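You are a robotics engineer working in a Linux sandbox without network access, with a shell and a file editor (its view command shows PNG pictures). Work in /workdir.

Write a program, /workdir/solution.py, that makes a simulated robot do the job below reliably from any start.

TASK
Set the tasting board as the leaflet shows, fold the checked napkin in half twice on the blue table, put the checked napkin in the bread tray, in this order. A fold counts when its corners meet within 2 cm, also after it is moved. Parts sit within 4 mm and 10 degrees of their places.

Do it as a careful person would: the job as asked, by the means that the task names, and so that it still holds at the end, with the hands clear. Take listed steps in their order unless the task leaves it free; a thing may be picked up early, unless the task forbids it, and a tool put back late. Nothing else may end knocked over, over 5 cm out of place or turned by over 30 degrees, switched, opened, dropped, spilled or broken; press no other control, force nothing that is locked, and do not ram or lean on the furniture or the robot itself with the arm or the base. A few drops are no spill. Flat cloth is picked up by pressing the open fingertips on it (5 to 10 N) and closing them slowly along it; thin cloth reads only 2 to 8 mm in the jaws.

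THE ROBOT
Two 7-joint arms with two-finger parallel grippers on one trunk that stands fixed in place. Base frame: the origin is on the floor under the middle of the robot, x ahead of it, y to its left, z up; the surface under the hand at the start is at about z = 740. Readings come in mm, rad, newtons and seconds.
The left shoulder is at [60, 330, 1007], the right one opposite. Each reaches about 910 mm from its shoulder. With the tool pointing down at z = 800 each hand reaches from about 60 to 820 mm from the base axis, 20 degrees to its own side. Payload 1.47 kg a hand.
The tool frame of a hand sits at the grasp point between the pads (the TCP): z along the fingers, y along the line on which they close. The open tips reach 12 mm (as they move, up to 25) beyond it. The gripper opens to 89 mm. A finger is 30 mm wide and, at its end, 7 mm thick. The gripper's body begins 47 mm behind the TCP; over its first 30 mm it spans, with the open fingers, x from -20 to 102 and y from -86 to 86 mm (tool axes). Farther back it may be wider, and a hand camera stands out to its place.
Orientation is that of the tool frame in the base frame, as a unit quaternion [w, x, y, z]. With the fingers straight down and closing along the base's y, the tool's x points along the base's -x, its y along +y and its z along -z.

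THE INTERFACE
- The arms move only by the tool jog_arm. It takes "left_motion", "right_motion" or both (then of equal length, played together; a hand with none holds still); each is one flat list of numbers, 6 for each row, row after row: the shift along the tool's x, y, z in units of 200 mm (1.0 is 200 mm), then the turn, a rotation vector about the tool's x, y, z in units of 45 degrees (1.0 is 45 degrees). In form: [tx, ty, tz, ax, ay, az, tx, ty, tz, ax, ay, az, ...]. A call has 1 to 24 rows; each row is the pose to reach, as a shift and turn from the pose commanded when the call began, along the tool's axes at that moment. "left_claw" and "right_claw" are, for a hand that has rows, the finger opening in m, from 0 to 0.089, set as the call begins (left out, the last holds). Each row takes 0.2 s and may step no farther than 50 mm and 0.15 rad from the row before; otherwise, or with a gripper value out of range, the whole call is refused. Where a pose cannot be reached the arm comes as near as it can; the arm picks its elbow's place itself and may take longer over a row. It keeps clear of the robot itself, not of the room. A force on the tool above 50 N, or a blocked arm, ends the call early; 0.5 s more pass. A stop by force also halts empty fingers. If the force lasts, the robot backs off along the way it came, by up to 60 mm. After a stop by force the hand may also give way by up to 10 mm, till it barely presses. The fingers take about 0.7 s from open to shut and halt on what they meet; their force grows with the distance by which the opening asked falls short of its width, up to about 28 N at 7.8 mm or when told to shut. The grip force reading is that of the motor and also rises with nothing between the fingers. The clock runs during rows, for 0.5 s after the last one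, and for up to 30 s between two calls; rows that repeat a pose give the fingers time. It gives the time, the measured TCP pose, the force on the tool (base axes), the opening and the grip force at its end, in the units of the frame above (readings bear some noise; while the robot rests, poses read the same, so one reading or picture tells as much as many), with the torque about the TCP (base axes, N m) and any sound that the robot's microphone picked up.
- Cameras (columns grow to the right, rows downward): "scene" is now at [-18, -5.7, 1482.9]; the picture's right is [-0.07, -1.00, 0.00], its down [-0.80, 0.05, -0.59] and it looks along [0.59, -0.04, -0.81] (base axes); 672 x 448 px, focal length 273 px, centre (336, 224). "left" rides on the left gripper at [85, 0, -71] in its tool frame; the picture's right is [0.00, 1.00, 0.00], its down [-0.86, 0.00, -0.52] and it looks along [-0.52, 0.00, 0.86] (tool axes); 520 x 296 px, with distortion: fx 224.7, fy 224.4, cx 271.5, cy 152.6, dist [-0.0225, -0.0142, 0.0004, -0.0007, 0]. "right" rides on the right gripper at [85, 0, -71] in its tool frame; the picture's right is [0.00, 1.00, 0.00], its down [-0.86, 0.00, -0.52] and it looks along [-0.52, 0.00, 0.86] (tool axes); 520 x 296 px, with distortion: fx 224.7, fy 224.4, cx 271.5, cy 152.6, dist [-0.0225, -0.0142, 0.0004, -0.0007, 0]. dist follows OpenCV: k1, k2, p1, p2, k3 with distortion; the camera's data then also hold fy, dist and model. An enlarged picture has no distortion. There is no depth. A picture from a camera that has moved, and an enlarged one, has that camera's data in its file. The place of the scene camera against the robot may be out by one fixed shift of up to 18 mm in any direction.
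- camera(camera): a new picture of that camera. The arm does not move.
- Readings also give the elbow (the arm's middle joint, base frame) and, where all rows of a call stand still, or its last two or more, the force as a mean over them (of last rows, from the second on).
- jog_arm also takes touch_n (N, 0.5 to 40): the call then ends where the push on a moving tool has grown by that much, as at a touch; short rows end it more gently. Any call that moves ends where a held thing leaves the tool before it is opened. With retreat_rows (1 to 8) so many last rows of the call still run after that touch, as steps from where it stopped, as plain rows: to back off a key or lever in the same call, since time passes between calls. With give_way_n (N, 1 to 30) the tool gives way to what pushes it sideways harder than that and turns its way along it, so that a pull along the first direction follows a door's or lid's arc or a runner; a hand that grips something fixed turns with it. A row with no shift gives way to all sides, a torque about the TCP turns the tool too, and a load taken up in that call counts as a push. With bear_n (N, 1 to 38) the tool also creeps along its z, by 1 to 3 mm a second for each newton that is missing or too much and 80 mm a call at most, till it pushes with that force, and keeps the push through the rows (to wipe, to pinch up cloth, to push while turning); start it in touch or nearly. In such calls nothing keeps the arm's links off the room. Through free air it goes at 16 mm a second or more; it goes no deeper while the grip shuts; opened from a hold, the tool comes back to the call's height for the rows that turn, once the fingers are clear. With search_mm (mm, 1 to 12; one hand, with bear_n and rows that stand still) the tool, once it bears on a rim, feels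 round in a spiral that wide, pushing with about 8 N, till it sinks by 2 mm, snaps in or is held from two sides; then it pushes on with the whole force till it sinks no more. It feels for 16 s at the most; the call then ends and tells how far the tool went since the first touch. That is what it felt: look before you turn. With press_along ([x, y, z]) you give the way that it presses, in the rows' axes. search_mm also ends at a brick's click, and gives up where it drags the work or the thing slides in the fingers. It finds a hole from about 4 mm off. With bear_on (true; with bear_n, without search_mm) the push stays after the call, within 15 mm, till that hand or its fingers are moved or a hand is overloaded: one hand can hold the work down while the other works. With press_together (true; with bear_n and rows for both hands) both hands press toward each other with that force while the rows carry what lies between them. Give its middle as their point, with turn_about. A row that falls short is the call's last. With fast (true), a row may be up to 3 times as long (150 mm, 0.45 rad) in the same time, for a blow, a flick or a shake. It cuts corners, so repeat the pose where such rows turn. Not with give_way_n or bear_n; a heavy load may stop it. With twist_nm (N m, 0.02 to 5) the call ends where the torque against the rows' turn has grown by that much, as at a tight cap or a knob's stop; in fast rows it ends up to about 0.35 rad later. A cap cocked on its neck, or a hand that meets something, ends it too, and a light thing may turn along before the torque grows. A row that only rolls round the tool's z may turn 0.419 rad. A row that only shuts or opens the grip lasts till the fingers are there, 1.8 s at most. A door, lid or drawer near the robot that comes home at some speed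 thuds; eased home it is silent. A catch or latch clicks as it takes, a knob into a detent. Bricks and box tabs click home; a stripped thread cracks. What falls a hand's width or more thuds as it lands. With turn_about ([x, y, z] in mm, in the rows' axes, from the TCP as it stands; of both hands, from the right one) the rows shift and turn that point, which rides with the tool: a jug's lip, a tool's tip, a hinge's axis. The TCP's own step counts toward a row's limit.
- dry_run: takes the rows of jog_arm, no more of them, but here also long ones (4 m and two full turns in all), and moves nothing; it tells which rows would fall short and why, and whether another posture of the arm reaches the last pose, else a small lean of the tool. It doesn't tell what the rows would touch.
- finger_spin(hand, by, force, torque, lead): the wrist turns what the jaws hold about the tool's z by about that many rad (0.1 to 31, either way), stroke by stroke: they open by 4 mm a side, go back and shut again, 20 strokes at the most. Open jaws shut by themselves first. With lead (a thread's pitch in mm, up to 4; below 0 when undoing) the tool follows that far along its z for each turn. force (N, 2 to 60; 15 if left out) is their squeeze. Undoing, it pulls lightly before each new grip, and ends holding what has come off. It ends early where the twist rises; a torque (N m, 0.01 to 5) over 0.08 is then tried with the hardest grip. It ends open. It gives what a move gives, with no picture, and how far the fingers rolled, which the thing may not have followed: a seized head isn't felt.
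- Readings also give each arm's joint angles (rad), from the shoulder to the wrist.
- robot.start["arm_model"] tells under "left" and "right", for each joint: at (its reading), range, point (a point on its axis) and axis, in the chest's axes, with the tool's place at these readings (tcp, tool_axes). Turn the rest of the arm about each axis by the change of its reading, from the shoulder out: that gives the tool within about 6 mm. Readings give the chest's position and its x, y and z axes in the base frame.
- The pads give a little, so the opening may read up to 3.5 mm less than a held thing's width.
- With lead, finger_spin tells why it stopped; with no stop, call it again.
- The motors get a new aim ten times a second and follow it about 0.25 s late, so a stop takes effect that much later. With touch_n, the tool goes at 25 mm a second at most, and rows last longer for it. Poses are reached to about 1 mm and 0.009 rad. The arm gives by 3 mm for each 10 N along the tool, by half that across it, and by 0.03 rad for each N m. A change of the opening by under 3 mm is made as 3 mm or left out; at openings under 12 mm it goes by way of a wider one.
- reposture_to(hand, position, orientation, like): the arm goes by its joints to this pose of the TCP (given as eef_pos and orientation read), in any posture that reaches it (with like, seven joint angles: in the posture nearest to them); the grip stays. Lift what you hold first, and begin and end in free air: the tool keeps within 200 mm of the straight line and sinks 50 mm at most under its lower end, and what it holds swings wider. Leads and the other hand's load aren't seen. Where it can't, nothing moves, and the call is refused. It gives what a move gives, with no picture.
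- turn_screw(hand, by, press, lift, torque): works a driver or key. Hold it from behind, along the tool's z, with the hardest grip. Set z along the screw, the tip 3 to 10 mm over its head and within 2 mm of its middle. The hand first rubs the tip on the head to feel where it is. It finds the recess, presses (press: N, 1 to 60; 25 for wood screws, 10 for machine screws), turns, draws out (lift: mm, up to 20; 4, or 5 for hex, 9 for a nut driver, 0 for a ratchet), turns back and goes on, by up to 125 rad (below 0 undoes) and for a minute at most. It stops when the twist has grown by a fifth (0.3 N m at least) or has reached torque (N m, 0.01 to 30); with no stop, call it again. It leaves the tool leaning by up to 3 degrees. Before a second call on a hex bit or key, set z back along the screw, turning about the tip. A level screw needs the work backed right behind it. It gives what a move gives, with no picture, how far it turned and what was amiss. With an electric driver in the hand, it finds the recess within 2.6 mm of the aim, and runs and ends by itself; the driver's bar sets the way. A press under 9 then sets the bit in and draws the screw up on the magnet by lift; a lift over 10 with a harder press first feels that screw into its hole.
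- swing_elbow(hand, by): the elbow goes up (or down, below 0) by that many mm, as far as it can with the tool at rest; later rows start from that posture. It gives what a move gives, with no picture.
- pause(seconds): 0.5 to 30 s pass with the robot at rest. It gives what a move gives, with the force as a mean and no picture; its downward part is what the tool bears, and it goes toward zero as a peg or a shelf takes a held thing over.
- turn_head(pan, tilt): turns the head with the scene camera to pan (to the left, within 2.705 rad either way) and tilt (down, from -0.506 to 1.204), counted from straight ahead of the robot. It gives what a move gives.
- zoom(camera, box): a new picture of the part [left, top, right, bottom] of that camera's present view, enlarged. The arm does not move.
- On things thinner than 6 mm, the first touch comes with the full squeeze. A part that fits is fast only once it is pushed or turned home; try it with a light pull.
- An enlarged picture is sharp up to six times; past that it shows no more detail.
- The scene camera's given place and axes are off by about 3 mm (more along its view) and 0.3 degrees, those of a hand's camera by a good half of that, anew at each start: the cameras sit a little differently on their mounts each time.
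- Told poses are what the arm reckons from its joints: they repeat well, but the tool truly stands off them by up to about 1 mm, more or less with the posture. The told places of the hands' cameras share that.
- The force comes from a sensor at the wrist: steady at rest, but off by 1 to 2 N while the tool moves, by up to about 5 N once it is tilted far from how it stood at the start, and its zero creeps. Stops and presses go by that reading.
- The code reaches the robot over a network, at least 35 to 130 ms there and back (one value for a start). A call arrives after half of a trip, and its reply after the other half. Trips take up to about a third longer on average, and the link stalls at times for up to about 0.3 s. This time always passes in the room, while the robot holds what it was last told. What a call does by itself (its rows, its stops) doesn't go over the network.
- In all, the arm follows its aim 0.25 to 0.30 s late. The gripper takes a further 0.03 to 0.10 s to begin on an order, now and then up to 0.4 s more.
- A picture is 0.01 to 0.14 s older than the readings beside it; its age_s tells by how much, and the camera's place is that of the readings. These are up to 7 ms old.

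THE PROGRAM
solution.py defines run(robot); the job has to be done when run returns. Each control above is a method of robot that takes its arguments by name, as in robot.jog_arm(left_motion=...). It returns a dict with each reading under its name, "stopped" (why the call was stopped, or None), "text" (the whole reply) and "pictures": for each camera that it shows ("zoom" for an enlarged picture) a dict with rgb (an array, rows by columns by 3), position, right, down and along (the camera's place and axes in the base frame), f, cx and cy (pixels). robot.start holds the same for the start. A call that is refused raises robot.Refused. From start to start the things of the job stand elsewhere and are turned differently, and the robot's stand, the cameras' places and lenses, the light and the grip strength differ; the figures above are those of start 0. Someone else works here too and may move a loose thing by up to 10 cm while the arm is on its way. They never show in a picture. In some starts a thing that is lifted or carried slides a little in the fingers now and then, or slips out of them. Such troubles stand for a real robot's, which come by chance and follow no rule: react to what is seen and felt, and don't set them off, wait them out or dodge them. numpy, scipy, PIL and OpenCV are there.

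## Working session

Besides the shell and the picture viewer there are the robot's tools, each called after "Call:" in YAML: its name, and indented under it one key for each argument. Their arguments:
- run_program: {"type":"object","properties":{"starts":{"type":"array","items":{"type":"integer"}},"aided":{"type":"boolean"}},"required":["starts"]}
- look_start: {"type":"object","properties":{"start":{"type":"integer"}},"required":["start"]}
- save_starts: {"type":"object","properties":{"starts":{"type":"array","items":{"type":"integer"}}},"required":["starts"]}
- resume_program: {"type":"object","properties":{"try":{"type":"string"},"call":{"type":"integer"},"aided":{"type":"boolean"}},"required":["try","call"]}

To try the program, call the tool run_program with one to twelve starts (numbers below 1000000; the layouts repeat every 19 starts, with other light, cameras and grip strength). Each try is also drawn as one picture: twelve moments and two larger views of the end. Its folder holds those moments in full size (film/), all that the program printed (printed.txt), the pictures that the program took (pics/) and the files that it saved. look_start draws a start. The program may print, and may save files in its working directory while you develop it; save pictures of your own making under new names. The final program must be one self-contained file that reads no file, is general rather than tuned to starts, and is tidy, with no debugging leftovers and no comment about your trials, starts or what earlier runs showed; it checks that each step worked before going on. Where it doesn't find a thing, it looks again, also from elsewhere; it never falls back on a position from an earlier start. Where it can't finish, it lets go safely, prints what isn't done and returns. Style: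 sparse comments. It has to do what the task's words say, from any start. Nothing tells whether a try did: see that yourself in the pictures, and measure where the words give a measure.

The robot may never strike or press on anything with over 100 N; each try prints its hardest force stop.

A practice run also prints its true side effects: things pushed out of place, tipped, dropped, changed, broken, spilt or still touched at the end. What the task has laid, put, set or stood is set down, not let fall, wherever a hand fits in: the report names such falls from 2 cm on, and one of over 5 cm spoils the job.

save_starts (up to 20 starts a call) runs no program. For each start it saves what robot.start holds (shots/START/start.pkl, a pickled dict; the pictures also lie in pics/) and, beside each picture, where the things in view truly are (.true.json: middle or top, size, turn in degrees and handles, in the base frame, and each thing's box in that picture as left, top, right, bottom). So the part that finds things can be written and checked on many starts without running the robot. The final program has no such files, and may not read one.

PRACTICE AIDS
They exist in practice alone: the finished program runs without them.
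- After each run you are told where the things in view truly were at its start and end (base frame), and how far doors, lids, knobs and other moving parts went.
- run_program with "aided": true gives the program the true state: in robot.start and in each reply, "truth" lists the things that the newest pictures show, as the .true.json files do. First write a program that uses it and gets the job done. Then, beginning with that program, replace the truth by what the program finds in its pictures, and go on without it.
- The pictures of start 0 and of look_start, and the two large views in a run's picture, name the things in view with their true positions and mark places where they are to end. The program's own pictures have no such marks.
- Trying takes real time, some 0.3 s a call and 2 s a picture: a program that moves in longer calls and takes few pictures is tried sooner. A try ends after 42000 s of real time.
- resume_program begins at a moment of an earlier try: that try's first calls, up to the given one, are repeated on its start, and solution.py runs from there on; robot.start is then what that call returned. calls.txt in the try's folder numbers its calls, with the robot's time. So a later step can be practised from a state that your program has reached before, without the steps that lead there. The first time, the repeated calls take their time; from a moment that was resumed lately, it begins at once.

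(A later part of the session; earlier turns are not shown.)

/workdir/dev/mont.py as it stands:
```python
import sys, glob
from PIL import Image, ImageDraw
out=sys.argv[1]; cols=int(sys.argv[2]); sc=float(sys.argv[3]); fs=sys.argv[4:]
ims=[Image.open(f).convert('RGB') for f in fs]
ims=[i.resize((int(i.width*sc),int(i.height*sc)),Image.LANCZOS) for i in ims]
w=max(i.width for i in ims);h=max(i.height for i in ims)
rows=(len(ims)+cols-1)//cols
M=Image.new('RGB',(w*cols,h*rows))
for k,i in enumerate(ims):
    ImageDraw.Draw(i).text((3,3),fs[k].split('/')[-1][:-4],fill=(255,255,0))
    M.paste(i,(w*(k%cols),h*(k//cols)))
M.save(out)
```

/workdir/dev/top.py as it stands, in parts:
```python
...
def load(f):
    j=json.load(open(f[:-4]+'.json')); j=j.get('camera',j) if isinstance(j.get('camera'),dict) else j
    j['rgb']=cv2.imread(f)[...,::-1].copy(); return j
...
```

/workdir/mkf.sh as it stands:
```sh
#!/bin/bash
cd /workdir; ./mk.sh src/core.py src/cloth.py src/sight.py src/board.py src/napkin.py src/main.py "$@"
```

Call:
resume_program:
  try: "204_start283"
  call: 347
  aided: true

```text
start 283: the program ran to its end; ended at 486 s after 12 calls; force stops 0; side effects: none; picture: runs/206_start283/film.png
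truly, at the start (base frame, mm): beer tasting board middle [696.0, -337.0, 751.0], turned 71.0 degrees; tasting glass middle [493.0, -179.0, 784.0], turned -18.0 degrees; wheat beer card middle [420.0, -358.0, 770.0], turned -90.0 degrees; tasting glass middle [534.0, -323.0, 784.0], turned -154.0 degrees; pale beer card middle [420.0, -225.0, 770.0], turned -90.0 degrees; tasting glass middle [474.0, -523.0, 784.0], turned 129.0 degrees; amber beer card middle [420.0, -424.0, 770.0], turned -90.0 degrees; tasting glass middle [352.0, -210.0, 784.0], turned -144.0 degrees; hoppy beer card middle [420.0, -292.0, 770.0], turned -90.0 degrees; checked napkin middle [563.0, 62.0, 740.0], its own corners [[379.0, 250.0, 741.0], [378.0, -112.0, 741.0], [738.0, -120.0, 741.0], [739.0, 243.0, 741.0]], 100% lying open; blue table top [695.0, 20.0, 740.0], turned -90.0 degrees; bread tray top [591.0, 406.0, 745.0], turned -87.0 degrees
truly, at the end (base frame, mm): beer tasting board middle [696.0, -337.0, 751.0], turned 71.0 degrees; tasting glass middle [716.0, -229.0, 793.0], turned -18.0 degrees; wheat beer card middle [700.0, -453.0, 774.0], turned 71.0 degrees; tasting glass middle [669.0, -365.0, 793.0], turned -154.0 degrees; pale beer card middle [724.0, -384.0, 774.0], turned 71.0 degrees; tasting glass middle [645.0, -434.0, 793.0], turned 129.0 degrees; amber beer card middle [748.0, -317.0, 774.0], turned 71.0 degrees; tasting glass middle [692.0, -297.0, 793.0], turned -144.0 degrees; hoppy beer card middle [769.0, -249.0, 774.0], turned 71.0 degrees; checked napkin middle [609.0, 63.0, 747.0], its own corners [[597.0, 199.0, 742.0], [595.0, -7.0, 743.0], [593.0, 191.0, 748.0], [593.0, 188.0, 741.0]], 27% lying open; blue table top [695.0, 20.0, 740.0], turned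 -90.0 degrees; bread tray top [591.0, 406.0, 745.0], turned -87.0 degrees; bread tray middle [591.0, 406.0, 755.0], turned -87.0 degrees; leaflet middle [914.0, -237.0, 873.0], turned -90.0 degrees
shut [[13,9,10],[6,-2,12]] 1.7 1.9 [31.  7. 36.]
flipped [[244,50,2],[242,248,7]] 15.6 24.0 [223. 321. 170.]
```

View /tmp/m.png

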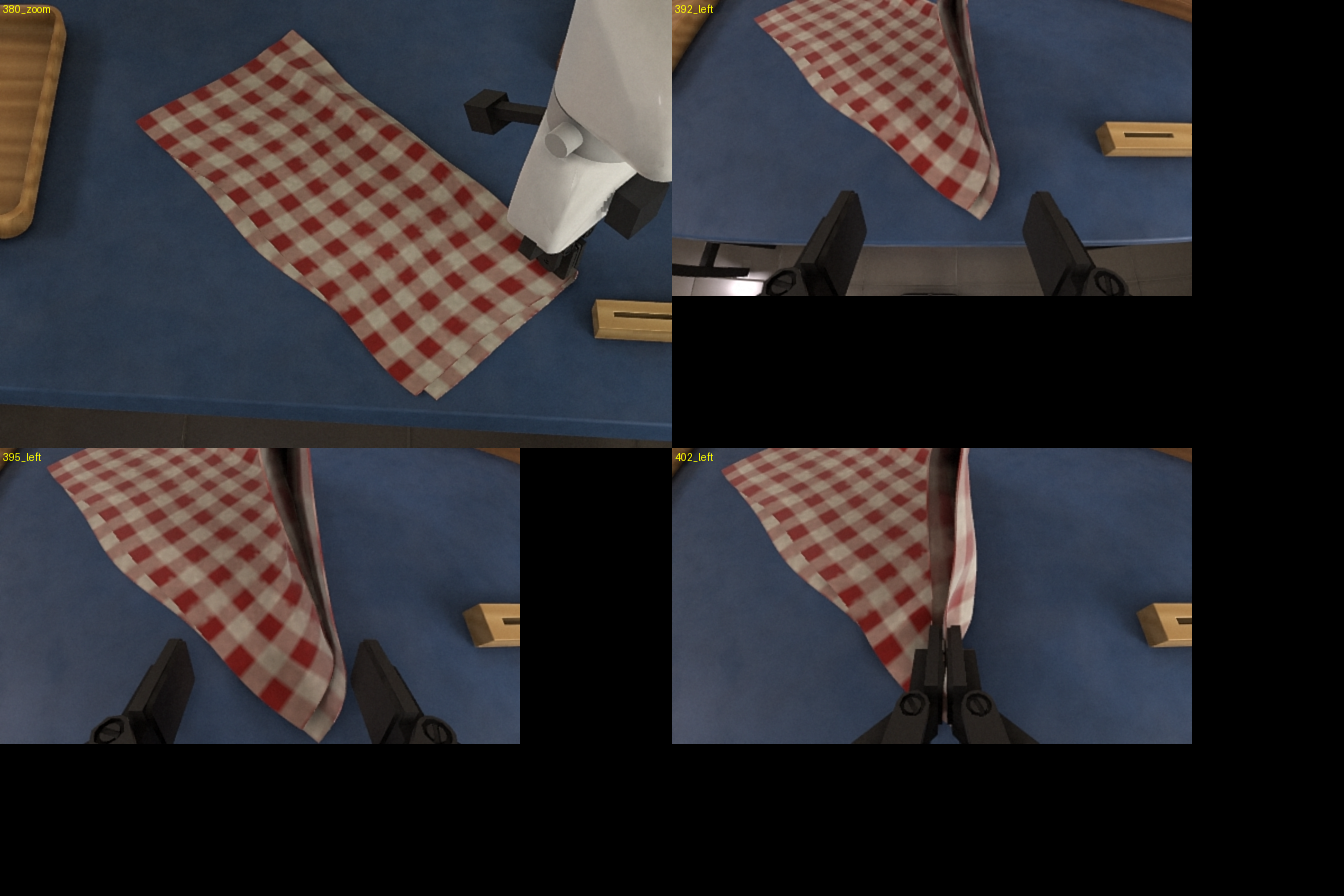

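```bash
cd /workdir && P=runs/206_start283/pics; ls $P | grep png | tail -12 | tr '\n' ' '; cat runs/206_start283/log.txt | cut -c1-150; ls runs/206_start283/film; Q=runs/205_start283/pics; ls $Q | grep zoom.png | tr '\n' ' '; python dev/mont.py /tmp/m.png 2 1.0 $(ls $P/*zoom.png | tail -1) $(ls $P/*left.png | tail -1) $(ls $Q/*zoom.png | tail -2 | head -1) $(ls $P/*right.png | tail -1); python - <<'E'
import json,glob,numpy as np
for f in sorted(glob.glob('/workdir/runs/187_*/data.json')):
    d=json.load(open(f)); print(f[-13:-10],list(d.keys()) if isinstance(d,dict) else [x[0] for x in d]); break
E
```

```text
393_scene.png 394_left.png 395_right.png 397_scene.png 398_zoom.png 404_scene.png 1 zoom look
2 jog_ar flip | l [582.3, 121.4, 844.2] F[-0.3, 0.4, -0.3] w1.7 | r [660.4, 35.4, 848.1] F[0.0, 0.4, 0.3] w1.9
3 jog_ar flip | l [623.6, 165.6, 780.3] F[-0.7, 0.0, -0.3] w1.7 | r [695.0, 78.2, 778.1] F[-0.1, 0.3, 0.7] w1.9
4 jog_ar grip<flip | r [695.0, 78.0, 778.1] F[0.1, 0.2, 0.6] w24.0
5 jog_ar grip<flip | l [623.5, 165.3, 780.8] F[-0.5, 0.3, -0.4] w15.6
6 jog_ar flip | l [574.6, 264.1, 910.9] F[-0.5, 0.0, -0.7] w15.6 | r [610.3, -6.5, 907.9] F[-0.4, 0.3, 0.3] w24.0
00_454s.png
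01_454s.png
02_471s.png
03_471s.png
04_471s.png
05_473s.png
06_473s.png
07_486s.png
08_486s.png
09_486s.png
10_486s.png
11_486s.png
380_zoom.png 388_zoom.png 414_zoom.png 220 ['strip', 'seen', 'wR', 'mid', 'shift', 'held', 'F', 'w', 'landed', 'fold', 'tray', 'end']
```

View /tmp/m.png

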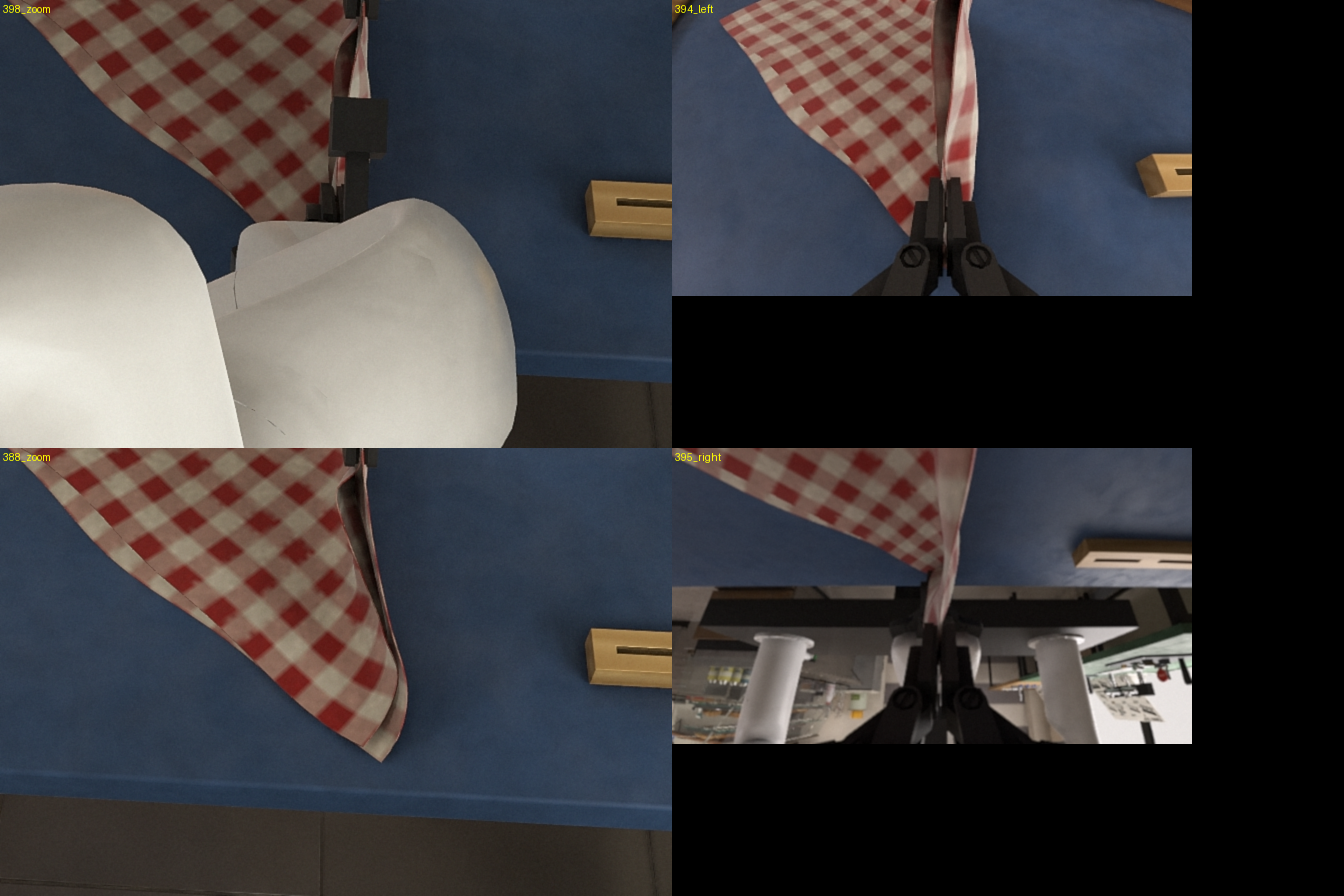

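```bash
cd /workdir && ./mkf.sh && cmp solution.py final_candidate8.py && echo same && wc -l solution.py && ls runs | tail -5
```

```text
same
1752 solution.py
204_start283
204_start284
204_start285
205_start283
206_start283
```

Call:
run_program:
  starts: [286]

```text
start 286: the program ran to its end; ended at 509 s after 377 calls; force stops 0; side effects: none; picture: runs/207_start286/film.png
truly, at the start (base frame, mm): beer tasting board middle [581.0, -243.0, 751.0], turned -89.0 degrees; tasting glass middle [434.0, -136.0, 784.0], turned -58.0 degrees; wheat beer card middle [270.0, -308.0, 770.0], turned -90.0 degrees; tasting glass middle [343.0, -161.0, 784.0], turned 49.0 degrees; pale beer card middle [270.0, -176.0, 770.0], turned -90.0 degrees; tasting glass middle [436.0, -263.0, 784.0], turned 97.0 degrees; amber beer card middle [270.0, -374.0, 770.0], turned -90.0 degrees; tasting glass middle [470.0, -399.0, 784.0], turned -46.0 degrees; hoppy beer card middle [270.0, -242.0, 770.0], turned -90.0 degrees; checked napkin middle [396.0, 107.0, 740.0], its own corners [[216.0, 299.0, 741.0], [207.0, -63.0, 741.0], [567.0, -79.0, 741.0], [576.0, 284.0, 741.0]], 100% lying open; blue table top [545.0, 70.0, 740.0], turned -90.0 degrees; bread tray top [434.0, 472.0, 745.0], turned -92.0 degrees; leaflet middle [784.0, -200.0, 873.0], turned -92.0 degrees
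truly, at the end (base frame, mm): beer tasting board middle [581.0, -243.0, 751.0], turned -89.0 degrees; tasting glass middle [595.0, -134.0, 793.0], turned -58.0 degrees; wheat beer card middle [537.0, -136.0, 774.0], turned -89.0 degrees; tasting glass middle [598.0, -279.0, 793.0], turned 48.0 degrees; pale beer card middle [539.0, -207.0, 774.0], turned -89.0 degrees; tasting glass middle [597.0, -206.0, 793.0], turned 98.0 degrees; amber beer card middle [540.0, -281.0, 774.0], turned -89.0 degrees; tasting glass middle [601.0, -351.0, 793.0], turned -46.0 degrees; hoppy beer card middle [542.0, -352.0, 774.0], turned -89.0 degrees; checked napkin middle [431.0, 479.0, 748.0], its own corners [[475.0, 360.0, 747.0], [470.0, 364.0, 748.0], [479.0, 370.0, 755.0], [479.0, 369.0, 746.0]], 27% lying open; blue table top [545.0, 70.0, 740.0], turned -90.0 degrees; bread tray top [434.0, 472.0, 745.0], turned -92.0 degrees; bread tray middle [434.0, 472.0, 755.0], turned -92.0 degrees
the glass is not where it was; trying again
```

```bash
cd /workdir && cat runs/204_start278/printed.txt | head -30; ls runs/204_start278; wc -l runs/204_start278/calls.txt; grep -n -i "left the tool\|stopped\|thud" runs/204_start278/calls.txt | head -30
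```

```text
an arm was stopped: stopped in row 1 (right hand): the held thing left the tool; the commanded pose is now the measured one; trying again
an arm was stopped: stopped in row 16 (right hand): the held thing left the tool; the commanded pose is now the measured one; trying again
an arm was stopped: stopped in row 20 (right hand): the held thing left the tool; the commanded pose is now the measured one; trying again
an arm was stopped: stopped in row 10 (right hand): the held thing left the tool; the commanded pose is now the measured one; trying again
calls.txt
film
film.png
pics
printed.txt
solution.py
711 runs/204_start278/calls.txt
```

```bash
cd /workdir && cat src/board.py
```

```text
# ---------------------------------------------------------------- setting the board

CLEAR = 915.0


def low_route(survey, start, goal, obstacles, wary=2.5, own=70):
    """Points for the foot of a carried thing: low, and over bare table if it can be, so that a slip does no harm.

    An obstacle is a middle, the distance to keep from it and the height of its top.
    What the survey shows within `own` of the start is the thing itself.
    """
    cells, bare = survey.points[::5, ::5], survey.bare[::5, ::5]
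    raised = (survey.board.distance(cells) < 35) | (bare < 26) & (apart(cells, start) >= own)
    height = np.where(raised, BOARD_TOP, TABLE)
    for centre, radius, top in obstacles:
        near = apart(cells, centre) < min(radius, apart(centre, start) - 8, apart(centre, goal) - 8)
        height[near] = np.maximum(height[near], top)
    cost = 1 + wary * np.clip(1 - bare / 45, 0, 1) + wary ** 2 * np.maximum(height - BOARD_TOP, 0) / 50
    cost += survey.leaflet[::5, ::5]
    index = np.arange(cost.size).reshape(cost.shape)
    links = [(index[1:-1, 1:-1].ravel(), np.roll(index, (i, j), (0, 1))[1:-1, 1:-1].ravel(), math.hypot(i, j))
             for i, j in itertools.product((-1, 0, 1), repeat=2) if i or j]
    a, b, w = (np.concatenate(v) for v in zip(*[(a, b, d * cost.ravel()[b]) for a, b, d in links]))
    cells = cells.reshape(-1, 3)
    first, last = (np.argmin(np.linalg.norm((cells - p)[:, :2], axis=1)) for p in (start, goal))
    before = dijkstra(sparse.csr_matrix((w, (a, b)), (cost.size,) * 2), indices=first, return_predecessors=True)[1]
    chain = [last]
    while before[chain[0]] >= 0:
        chain.insert(0, before[chain[0]])
    route = np.vstack([start, start, cells[chain[1:-1]], goal, goal])
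    route[1:-1] = ndimage.uniform_filter1d(route, 3, axis=0)[1:-1]
    route[:, 2] = ndimage.maximum_filter1d(height.ravel()[[first, first, *chain[1:-1], last, last]], 5) + 14
    return route


def carry_along(arms, route, yaw, below, turn_at=0):
    """Takes the point `below` the TCP along the route, turning to `yaw` at one of its points."""
    before = arms.pose(R)[3]
    poses = [within_reach(R, p, before, below) for p in route[:turn_at + 1]]
    arms.follow({R: poses + [within_reach(R, p, yaw, below) for p in route[turn_at:]]}, step=15)


def settle(arms, goal, below=0.0):
    """Goes to a pose, and on till the readings put the point `below` the TCP in its place."""
    arms.move({R: goal}, rest=1)
    for _ in range(3):
        error = goal[:3] - arms.tcp(R) + below * (axes(goal) - arms.tool(R))[:, 2]
        if np.linalg.norm(error) < 0.25:
            break
        arms.shift_by([R], error, rest=1)


def rise(arms):
    arms.move({R: within_reach(R, at_height(arms.tcp(R), max(CLEAR, arms.tcp(R)[2])), arms.pose(R)[3])})


def travel(arms, p, yaw, opening):
    rise(arms)
    arms.move({R: within_reach(R, at_height(p, CLEAR), yaw)}, {R: opening})


def camera_room(survey, p, yaw):
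    """How far the hand's camera keeps from the leaflet, and the wrist from its stop; negative if they do not."""
    housing = [p - 105 * heading(yaw) + s * heading(yaw + PI / 2) for s in (-35, 35)]
    return min(15 - survey.value(survey.leaflet, housing).max() / 2, 100 * (2.75 - abs(wrap(yaw - middle_yaw(p)))))


def board_yaw(survey, p):
    """The yaw at which the jaws close across the board at p."""
    yaws = [wrist_yaw(survey.board.angle + a, p) for a in (0, PI)]
    return max(yaws, key=lambda yaw: camera_room(survey, p, yaw) + math.cos(yaw) - 0.7 * math.sin(yaw))


def refit_board(arms, view, board):
    """The board by the part of the hand's picture that lies above the fingers; None if it is not there."""
    view.rgb = view.rgb[:int(view.project(arms.tcp(R) + arms.tool(R) @ [15, 0, 25])[1])]
    board, support = board.fitted(view, 5)
    return board if support > 16 else None


def press_down(arms, goal, depth, below):
    """Lowers what is held from `goal` till it bears. Returns the depth still missing and where it bears."""
    settle(arms, goal, below)
    force, torque = arms.force(R), arms.torque(R)
    arms.shift_by([R], (depth + 8) * axes(goal)[:, 2], touch_n=2.5, step=4)
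    arms.shift_by([R], [0, 0, 0], rest=4, bear_n=4)
    force, torque = arms.force(R) - force, arms.torque(R) - torque
    contact = (np.cross(UP, torque) - below * at_height(force, 0)) / max(force[2], 1)
    return depth - (goal[2] - arms.tcp(R)[2]), contact


def back_up(arms, z):
    arms.move({R: shifted(arms.pose(R), (z - arms.tcp(R)[2]) * UP)}, step=6)


def glass_yaw(survey, glass, wanted):
    """The yaw nearest to `wanted` at which the open fingers and the camera have room at this glass."""
    others = [(g, 28) for g in survey.glasses if apart(g, glass) > 30] + [(p, 4) for p in survey.rack]

    def room(yaw):
        gaps = [math.hypot(max(abs((p - glass) @ heading(yaw)) - 15, 0),
                           max(abs((p - glass) @ heading(yaw + PI / 2)) - 50, 0)) - r for p, r in others]
        return min(gaps + [camera_room(survey, glass, yaw), 8])

    return max((wrist_yaw(wanted + a, glass) for a in span(-PI, PI, PI / 18)),
               key=lambda yaw: room(yaw) - 0.5 * abs(yaw - wanted))


def pick_glass(arms, rim, yaw, levels):
    """Grips a glass that stands on one of these levels from above. Returns its rim's middle."""
    travel(arms, rim, yaw, 72)
    for _ in range(3):
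        arms.move({R: within_reach(R, rim + 50 * UP, yaw)}, rest=1)
        view = arms.look(R, rim, 50)
        rims = [r for z in levels for r in find_rims(view, at_height(rim, z + RIM_HEIGHT), 20)]
        rim = fit_rim(view, max(rims, key=lambda r: r[0])[1], 5, 7) if rims else None
        if rim is None:
            break
        if apart(rim, arms.tcp(R)) < 5:
            arms.move({R: within_reach(R, rim + 30 * UP, yaw)})
            if arms.move({R: within_reach(R, rim - 5 * UP, yaw)}, touch_n=4):
                break
            arms.grip({R: 42})
            if 46 < arms.width(R) < 57:
                return rim
            arms.grip({R: 72})
            break
    raise Failed("the glass is not where it was")


def rim_in_hand(arms, view, expected):
    """The middle of the held glass's rim in tool axes."""
    for slid in (0, 8, 16):
        rim = fit_rim(view, arms.tcp(R) + arms.tool(R) @ (expected + slid * UP), 7, 0)
        if rim is not None and arms.width(R) > 46:
            return (rim - arms.tcp(R)) @ arms.tool(R)
    raise Failed("the glass is not in the hand")


def seat_glass(arms, goal, below):
    """Lowers the held glass into the well under it, moving away from wherever it bears on the rim."""
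    for allowed in (2, 2, 2, 3, 3, 5, 5):
        missing, contact = press_down(arms, goal, BOARD_TOP + 4 - SEAT, below)
        if missing < allowed:
            return
        back_up(arms, goal[2])
        goal = shifted(goal, -unit(contact) * (1.5 if missing < 8 else 2.5))
    raise Failed("the glass does not go into its well")


def release_glass(arms, well):
    """Lets go of the glass in its well and looks at it; if it leans, moves its foot under it."""
    seated, upright = arms.pose(R), at_height(well, SEAT + RIM_HEIGHT)
    for allowed in (4.5, 4.5, 6, 12):
        arms.grip({R: 66})
        arms.move({R: shifted(seated, 62 * UP)}, {R: 76}, rest=1)
        rim = fit_rim(arms.look(R, upright, 45), upright, 10, 5)
        off = np.inf if rim is None else np.linalg.norm(rim - upright)
        if off < allowed:
            return
        if off > 18 or arms.move({R: seated}, touch_n=4):
            break
        arms.grip({R: 42})
        seated = shifted(seated, 2.5 * unit(at_height(rim - upright, 0)))
        arms.move({R: seated}, rest=1)
    raise Failed("the glass does not stand in its well")


def place_glass(arms, survey, filled):
    """Stands one more glass in a well. Returns the number of that well."""
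    board = survey.board
    empty = [k for k in range(4) if k not in filled]
    survey.search(arms, lambda: survey.loose_glasses(filled))
    loose = survey.loose_glasses(filled)
    glass, k = min(itertools.product(loose, empty), key=lambda pair: apart(pair[0], board.wells[pair[1]]))
    yaw = board_yaw(survey, board.wells[k])
    levels = [TABLE] if board.distance(glass) > 10 else [SEAT, BOARD_TOP]
    rim = pick_glass(arms, glass, glass_yaw(survey, glass, yaw), levels)
    gripped = (rim - arms.tcp(R)) @ arms.tool(R)
    first_seen = rim_in_hand(arms, arms.look(R), gripped)
    others = [g for g in loose if g is not glass] + [board.wells[j] for j in filled]
    obstacles = [(g, 80, SEAT + 90) for g in others] + [(p, 44, RACK_SEAT + CARD_HEIGHT) for p in survey.rack]
    route = low_route(survey, rim, board.wells[k], obstacles)
    edge = max(1, int(np.argmax([board.distance(p) < 60 for p in route])))
    held, way_back = gripped, route[:0]
    try:
        for leg in (route[:edge], route[edge:]):
            room = [min([apart(p, g) for g in others] + [80]) for p in leg]
            carry_along(arms, leg, yaw, held[2] + RIM_HEIGHT, int(np.argmax(room)))
            way_back = np.vstack([leg[::-1], way_back])
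            arms.shift_by([R], [0, 0, 0])
            view = arms.look(R)
            slid = rim_in_hand(arms, view, first_seen) - first_seen
            held = gripped + slid * (np.linalg.norm(slid) > 4)
            board = refit_board(arms, view, board) or board
        if board is survey.board:
            raise Failed("the board is not where it was")
        below = held[2] + RIM_HEIGHT
        goal = within_reach(R, board.wells[k] + 4 * UP + held[0] * heading(yaw), wrap(board.angle, yaw, PI), below)
        seat_glass(arms, goal, below)
    except Failed:
        if len(way_back) and arms.width(R) > 46:
            carry_along(arms, way_back, arms.pose(R)[3], held[2] + RIM_HEIGHT)
        raise
    release_glass(arms, board.wells[k])
    return k


def hand_room(survey, route, yaw, half_width=55):
    """How far the hand's body keeps from the leaflet along a route, and from the glasses at its ends."""
    offsets = np.reshape(survey.board.wells, (-1, 1, 3)) - [route[0], route[-1]]
    gaps = np.hypot(np.maximum(np.abs(offsets @ heading(yaw) + 41) - 61, 0),
                    np.maximum(np.abs(offsets @ heading(yaw + PI / 2)) - half_width, 0))
    return min(gaps.min() - 28, *(camera_room(survey, p, yaw) + 5 for p in route))


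def roomy_yaw(survey, route):
    yaws = wrist_yaw(PI + np.array(sorted(span(-PI, PI, PI / 12), key=abs)), route[0])
    return max(yaws, key=lambda yaw: min(hand_room(survey, route, yaw), 15))


def clear_spot(survey, fallen, size, glasses):
    """A place on the bare table for a fallen thing, with room for a leaning hand to its left and right."""
    cells, bare = survey.points[::5, ::5], survey.bare[::5, ::5]
    bare = np.where(apart(cells, fallen) < 60, np.maximum(bare, 30), bare)
    room = 80 - np.maximum(size + 30 - 2 * bare, 0)
    cards = [top for top, _ in survey.cards.values() if top is not fallen] + survey.board.slots
    for p, radius in [(card, 2) for card in cards] + [(glass, RIM_RADIUS) for glass in glasses]:
        offset = p - cells
        room = np.minimum(room, np.hypot(offset[..., 0], offset[..., 1] - offset[..., 1].clip(-150, 230)) - radius)
    room[apart(cells + 210 * Y, SHOULDERS[R]) > 670] = -np.inf
    return cells.reshape(-1, 3)[np.argmax(room - apart(cells, [480, -300]) / 8)]


def look_down(arms, survey, near, radius):
    yaw = roomy_yaw(survey, [near])
    travel(arms, near, yaw, 54)
    arms.move({R: within_reach(R, at_height(near + 40 * heading(yaw), 810 + radius), yaw)}, rest=1)
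    return arms.look(R, at_height(near, TABLE), radius)


def look_at_card(arms, survey, near, colour):
    """A picture of a fallen card from above, and the points at which it shows the card."""
    for _ in range(3):
        view = look_down(arms, survey, near, 70)
        face = card_face(view, near, colour)
        if face is None:
            break
        if apart(face.mean(0), near) < 25:
            return view, face
        near = face.mean(0)
    raise Failed(f"the {colour} card is not where it was")


def drag_card(arms, survey, route):
    """Draws a fallen card along the route under the shut fingertips, while they stay on it and the way is clear."""
    middle, yaw = route[0], roomy_yaw(survey, route[:10])
    least = min(hand_room(survey, route[:1], yaw) - 4, 0)
    travel(arms, middle, yaw, 0)
    arms.move({R: within_reach(R, at_height(middle, SEAT + 95), yaw, SHUT)})
    touched = arms.move({R: within_reach(R, at_height(middle, TABLE - 5), yaw, SHUT)}, touch_n=2.5)
    if not touched or arms.tcp(R)[2] > TABLE + CARD_HEIGHT + SHUT:
        raise Failed("the fallen card is out of reach")
    for p, level in zip(route, np.minimum.accumulate(route[:, 2].clip(0, BOARD_TOP + 20))):
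        z = arms.tcp(R)[2] + SHUT * arms.tool(R)[2, 2]
        if z < TABLE + 1.2 or p[2] > level or hand_room(survey, [p], yaw) < least:
            return
        if arms.move({R: within_reach(R, at_height(p, z), yaw, SHUT)}, step=4, rest=3, bear_n=4):
            return


def grip_edges(arms, goal, opening):
    """Takes a fallen card by its edges, with the fingertips on the table."""
    arms.move({R: shifted(goal, 50 * UP)}, {R: opening})
    arms.touch_down({R: goal})
    for gap in np.arange(opening, CARD_HEIGHT + 3, -8):
        arms.shift_by([R], [0, 0, 0], {R: gap}, rest=3, bear_n=2)
    arms.shift_by([R], 1.0 * UP)
    arms.grip({R: CARD_WIDTH - 8})
    if not arms.holds(R):
        raise Failed("the card is not in the hand")


def grip_sides(arms, goal, opening):
    """Takes a fallen glass by its sides, with the fingertips clear of the table."""
    arms.move({R: shifted(goal, 65 * UP)}, {R: opening})
    if not arms.move({R: shifted(goal, 9 * UP)}, touch_n=4):
        arms.grip({R: 40})
    if not arms.holds(R):
        raise Failed("the glass is not in the hand")


def move_fallen(arms, survey, take, route, opening, yaw, turned):
    """Takes a fallen thing at `yaw`, carries it along the route and lays it down at the yaw `turned`."""
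    travel(arms, route[0], yaw, opening)
    take(arms, fingertips_at(at_height(route[0], TABLE), yaw, opening), opening)
    end = at_height(route[-1], arms.tcp(R)[2])
    arms.shift_by([R], [0, 0, 0], rest=8, give_way_n=3)  # frees a finger that has closed on something fixed
    tight = ndimage.binary_dilation([hand_room(survey, [p], yaw, 86) < 8 for p in route], iterations=2)
    heights = np.maximum(route[:, 2] - TABLE, 42 * tight) + end[2]
    turn = [pose(end + 32 * UP, a) for a in (yaw, turned) if turned != yaw]
    arms.follow({R: [pose(at_height(p, z), yaw) for p, z in zip(route, heights)] + turn}, step=15)
    arms.move({R: pose(end + UP, turned)}, step=5)
    arms.grip({R: opening})


def turn_to_left(survey, route, angle, sides):
    """The yaws at which to take a lying thing and to lay it down, so that its top points most to the left; or None."""
    def roomy(yaws, points):
        return [yaw for yaw in wrist_yaw(yaws, points[-1]) if hand_room(survey, points, yaw) > 12]

    takes, lays = roomy(angle + 2 * PI / sides * np.arange(sides), route), roomy(PI / 36 * np.arange(72), route[-1:])
    return min(itertools.product(takes, lays), default=None,
               key=lambda yaws: abs(wrap(angle + yaws[1] - yaws[0] - PI / 2)) + 0.01 * abs(yaws[1] - yaws[0]))


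def lay_card_ready(arms, survey, colour):
    """Brings a fallen card to a clear spot, flat and with its top to the left. Returns its pose."""
    def way_from(p, rack_top=BOARD_TOP):
        return low_route(survey, p, spot, obstacles + [(q, 44, rack_top) for q in survey.rack], wary=30)

    near = survey.cards[colour][0]
    spot = clear_spot(survey, near, CARD_HEIGHT, survey.board.wells)
    obstacles = [(well, 90, SEAT + 90) for well in survey.board.wells]
    obstacles += [(top, 55, top[2]) for other, (top, _) in survey.cards.items() if other != colour]
    for _ in range(7):
        view, face = look_at_card(arms, survey, near, colour)
        flat = fit_flat_card(view, face, colour)
        if flat and apart(flat[0], spot) < 15 and abs(wrap(flat[1] - PI / 2)) < 0.15:
            return flat
        route = way_from(flat[0] if flat else face.mean(0))
        yaws = flat and turn_to_left(survey, route, flat[1], 4)
        grips = ((p, wrist_yaw(a, p)) for p, a in wide_grips(view, face))
        grip = next(((p, a) for p, a in grips if hand_room(survey, [p, *route], a, 86) > 8), None)
        if yaws:
            width = CARD_WIDTH if abs(math.cos(yaws[0] - flat[1])) > 0.5 else CARD_HEIGHT
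            move_fallen(arms, survey, grip_edges, route, width + 10, *yaws)
        elif grip:
            move_fallen(arms, survey, grip_edges, way_from(grip[0]), WIDE, grip[1], grip[1])
        else:
            drag_card(arms, survey, way_from(route[0], CLEAR))
        near = arms.tcp(R)
    raise Failed(f"the {colour} card cannot be laid flat")


def tip_up(arms, take, middle, angle, opening, below):
    """Takes a lying thing with a leaning hand and stands it on its foot, which is `below` that point of it."""
    up = heading(angle)
    goal = fingertips_at(at_height(middle, TABLE), angle, opening, -up[:2])
    travel(arms, middle, angle, opening)
    arms.move({R: shifted(goal, 130 * UP)})
    take(arms, goal, opening)
    now, held, pivot = arms.pose(R), (middle - arms.tcp(R)) @ arms.tool(R), at_height(middle, TABLE + below + 13)
    turning = [shifted(now, np.r_[0, 0, 0, 0, a * up[:2]]) for a in np.linspace(0, PI / 2, 14)]
    arms.follow({R: [pose(pivot - axes(P) @ held, P[3], P[4:]) for P in turning]}, step=15, rest=2)
    arms.shift_by([R], -25 * UP, touch_n=2, step=3)
    arms.shift_by([R], [0, 0, 0], rest=4, bear_n=2)
    arms.grip({R: opening + 2})
    arms.shift_by([R], 70 * UP, step=15)


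def stand_glass(arms, survey, near):
    """Brings a glass that lies near that point to a clear spot and stands it up. Returns whether one lay there."""
    glasses = survey.board.wells + [g for g in survey.glasses if apart(g, near) > 60]
    spot = clear_spot(survey, near, RIM_HEIGHT + 10, glasses)
    obstacles = [(g, 90, SEAT + 90) for g in glasses] + [(p, 64, RACK_SEAT + CARD_HEIGHT) for p in survey.rack]
    obstacles += [(p, 95, BOARD_TOP) for p in survey.board.wells + survey.board.slots]
    for _ in range(6):
        view = look_down(arms, survey, near, 110)
        lying = [glass for glass in survey.lying_glasses(view) if apart(glass[0], near) < 70]
        if not lying or find_rims(view, at_height(lying[0][0], TABLE + RIM_HEIGHT), 20):
            return False
        middle, angle = lying[0]
        if apart(middle, near) > 15:
            near = middle
        elif apart(middle, spot) < 25 and abs(wrap(angle - PI / 2)) < 0.25:
            tip_up(arms, grip_sides, middle + 3 * heading(angle), wrap(angle), 70, RIM_HEIGHT / 2 + 7)
            return True
        else:
            route = low_route(survey, middle, spot, obstacles, wary=30)
            yaws = turn_to_left(survey, route, angle, 2)
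            if not yaws:
                break
            move_fallen(arms, survey, grip_sides, route, 70, *yaws)
            near = spot
    raise Failed("the fallen glass cannot be stood up")


def find_standing_card(arms, top, angle, colour, yaw):
    """Centres the hand over a card. Returns its top edge and direction, or None if it does not stand there."""
    def view_from(height):
        arms.move({R: within_reach(R, at_height(top, height), wrap(angle, yaw, PI))}, rest=1)
        return arms.look(R, top, 40)

    travel(arms, top, yaw, 22)
    view = view_from(870)
    found, face = fit_card(view, top, angle, colour), card_face(view, top, colour)
    if not found and face is not None and not fit_flat_card(view, face, colour):
        top, angle = standing_card(view, face)
        found = fit_card(view_from(870), top, angle, colour)
    for _ in range(3):
        if not found:
            break
        top, angle = found
        found = fit_card(view_from(845), top, angle, colour)
        if found and apart(found[0], top) < 1.5 and abs(found[1] - angle) < 0.03:
            return found
    return None


def pick_card(arms, survey, colour, turn):
    """Grips a card by its faces, standing it up first if it has fallen. Returns the middle of its top edge.

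    A card in the rack is taken with the hand turned by `turn` against it, so that its front stays in front.
    """
    top, angle = survey.cards[colour]
    in_rack = abs(wrap(angle, -PI / 2, PI) + PI / 2) < 0.4
    yaw = wrist_yaw(wrap(angle, -PI / 2, PI) + turn, top) if in_rack else wrap(angle, middle_yaw(top), PI)
    found = find_standing_card(arms, top, angle, colour, yaw)
    if not found:
        middle, to_top = lay_card_ready(arms, survey, colour)
        tip_up(arms, grip_edges, middle - 1.5 * UP, to_top, 54, CARD_HEIGHT / 2)
        top, angle = at_height(middle, TABLE + CARD_HEIGHT), to_top - PI / 2
        found = find_standing_card(arms, top, angle, colour, wrap(angle, middle_yaw(top), PI))
    if found:
        top, yaw = found[0], wrap(found[1], arms.pose(R)[3], PI)
        settle(arms, within_reach(R, top + 36 * UP, yaw))
        if not arms.move({R: within_reach(R, top + 8 * UP, yaw)}, touch_n=4):
            arms.grip({R: 0})
            if 1.2 < arms.width(R) < 5:
                return top
        arms.grip({R: 22})
    raise Failed(f"the {colour} card is not where it was")


def slot_in(arms, goal, depth, below):
    """Lowers the held card into the slot under it, feeling for the slot if it bears on the rim."""
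    along, across = heading(goal[3]), heading(goal[3] + PI / 2)
    for u, v in [*itertools.product((0, 1.3, -1.3), (0, 0.9, -0.9)), (0, 2.2), (0, -2.2)]:
        if press_down(arms, shifted(goal, u * along + v * across), depth, below)[0] < 5:
            return
        back_up(arms, goal[2])
    raise Failed("the card does not go into its slot")


def insert_card(arms, board, k, yaw, below):
    """Stands the held card on the wood beside its slot, looks, and moves it over into the slot."""
    arms.move({R: within_reach(R, board.slots[k] + 7 * board.front + 14 * UP, yaw, below)}, rest=1)
    board = refit_board(arms, arms.look(R), board) or board
    beside = within_reach(R, board.slots[k] + 7 * board.front + 12 * UP, wrap(board.angle, yaw, PI), below)
    slid = press_down(arms, beside, 12, below)[0]
    if abs(slid) > 2:
        arms.grip({R: 12})
        arms.shift_by([R], slid * arms.tool(R)[:, 2], step=4, touch_n=3)
        arms.grip({R: 0})
        slid = press_down(arms, beside, 12, below)[0]
    below += slid
    foot, outward = at_height(arms.tcp(R) + below * arms.tool(R)[:, 2], BOARD_TOP), -heading(arms.pose(R)[3])
    try:
        shift, turn = card_to_slot(arms.look(R, foot + 19 * outward, 27), foot, outward, board, k)
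        goal = shifted(arms.pose(R), np.r_[shift + 3.5 * UP, turn])
    finally:
        back_up(arms, arms.tcp(R)[2] + 3.5)
    slot_in(arms, goal, BOARD_TOP + 2.5 - SEAT, below)
    return board


def look_at_slot(arms, board, k):
    """The top edge of the card in the k-th slot, or None, and whether it is home; the hand is over that slot."""
    top = at_height(board.slots[k], SEAT + CARD_HEIGHT)
    arms.move({R: within_reach(R, top + 48 * UP, arms.pose(R)[3])})
    arms.grip({R: 22}, rest=1)
    found = fit_card(arms.look(R, top, 35), top, board.angle, list(CARDS)[k])
    return found, bool(found) and abs((found[0] - top) @ board.along) < 5 and apart(found[0], top) < 10


def place_card(arms, survey, k, again):
    """Stands the k-th card in the k-th slot, with the face that was to the front still to the front."""
    board, colour = survey.board, list(CARDS)[k]
    yaw = board_yaw(survey, board.slots[k])
    if again:
        travel(arms, board.slots[k], yaw, 22)
        found, home = look_at_slot(arms, board, k)
        if home:
            return
        if found and apart(found[0], board.slots[k]) < 15:
            survey.cards[colour] = found
    survey.search(arms, lambda: colour in survey.cards)
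    top = pick_card(arms, survey, colour, yaw - board.angle)
    home, below = arms.pose(R), arms.tcp(R)[2] - top[2] + CARD_HEIGHT
    cards = [(slot, board.angle) for slot in board.slots[:k]]
    cards += [survey.cards[c] for c in list(CARDS)[k + 1:] if c in survey.cards]
    obstacles = [(well, 56, SEAT + 90) for well in board.wells]
    obstacles += [(p + u * heading(a), 32, SEAT + CARD_HEIGHT) for u in (-20, 0, 20) for p, a in cards]
    route = low_route(survey, top, board.slots[k] + 7 * board.front, obstacles, own=0)
    arms.shift_by([R], 18 * UP, step=6)
    room = [min([apart(p, o[0]) for o in obstacles] + [50]) for p in route]
    carry_along(arms, route, yaw, below, int(np.argmax(room)))
    try:
        board = insert_card(arms, board, k, yaw, below)
    except Failed:
        if arms.width(R) > 1.2:
            carry_along(arms, route[::-1], home[3], below + 10, len(route) - 1 - int(np.argmax(room)))
            slot_in(arms, shifted(home, 17 * UP), 17, below)
            arms.grip({R: 22})
        raise
    lean = 0.08 * board.front  # keeps the opening finger off the glass
    arms.move({R: shifted(arms.pose(R), np.r_[(arms.tcp(R)[2] - SEAT - 6) * lean + 2 * UP, 0, -lean[:2]])}, rest=1)
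    arms.grip({R: 13})
    if not look_at_slot(arms, board, k)[1]:
        raise Failed(f"the {colour} card does not stand in its slot")


def attempt(arms, step, tries=4):
    """Runs a step, and again after a failure; the step is told how often it has failed."""
    for failures in range(tries):
        try:
            return step(failures)
        except (Failed, arms.robot.Refused) as problem:
            make_safe(arms)
            if failures == tries - 1:
                raise Failed(str(problem))
            print(f"{problem}; trying again")


def make_safe(arms):
    """Sets down whatever the hands hold, and raises them."""
    for h in HANDS:
        if arms.holds(h):
            if arms.move({h: shifted(arms.pose(h), (TABLE + 15 - arms.tcp(h)[2]) * UP)}, touch_n=3, step=3):
                arms.grip({h: min(arms.width(h) + 14, OPEN)})
        elif not arms.asked[h]:
            arms.grip({h: 24})
        arms.shift_by([h], max(CLEAR - arms.tcp(h)[2], 0) * UP, give_way_n=25)


def set_board(arms):
    def survey():
        nonlocal board
        seen = Survey(arms, board)
        board = seen.board
        return seen

    def calibrate(_):
        nonlocal board
        seen = survey()
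        near = board.centre - 70 * X
        travel(arms, near, wrist_yaw(1.5 * PI, near), OPEN)
        arms.shift_by([R], [0, 0, 0], rest=3)
        arms.calibrate_hand(R)
        close, support = board.fitted(arms.look(R), 40)
        if support < 35:
            raise Failed("the board is not where it was")
        arms.calibrate_scene(seen.view, board.wells + board.slots, close.wells + close.slots)
        board = close

    def next_glass(failures):
        seen = survey()
        if failures > 1 or not seen.loose_glasses(filled):
            if any(stand_glass(arms, seen, middle) for middle, _ in seen.lying_glasses(seen.view)):
                seen = survey()
        filled.append(place_glass(arms, seen, filled))

    board, filled = None, []
    attempt(arms, calibrate)
    for _ in range(4):
        attempt(arms, next_glass, 5)
    for k in range(4):
        attempt(arms, lambda failures: place_card(arms, survey(), k, failures), 5)
```

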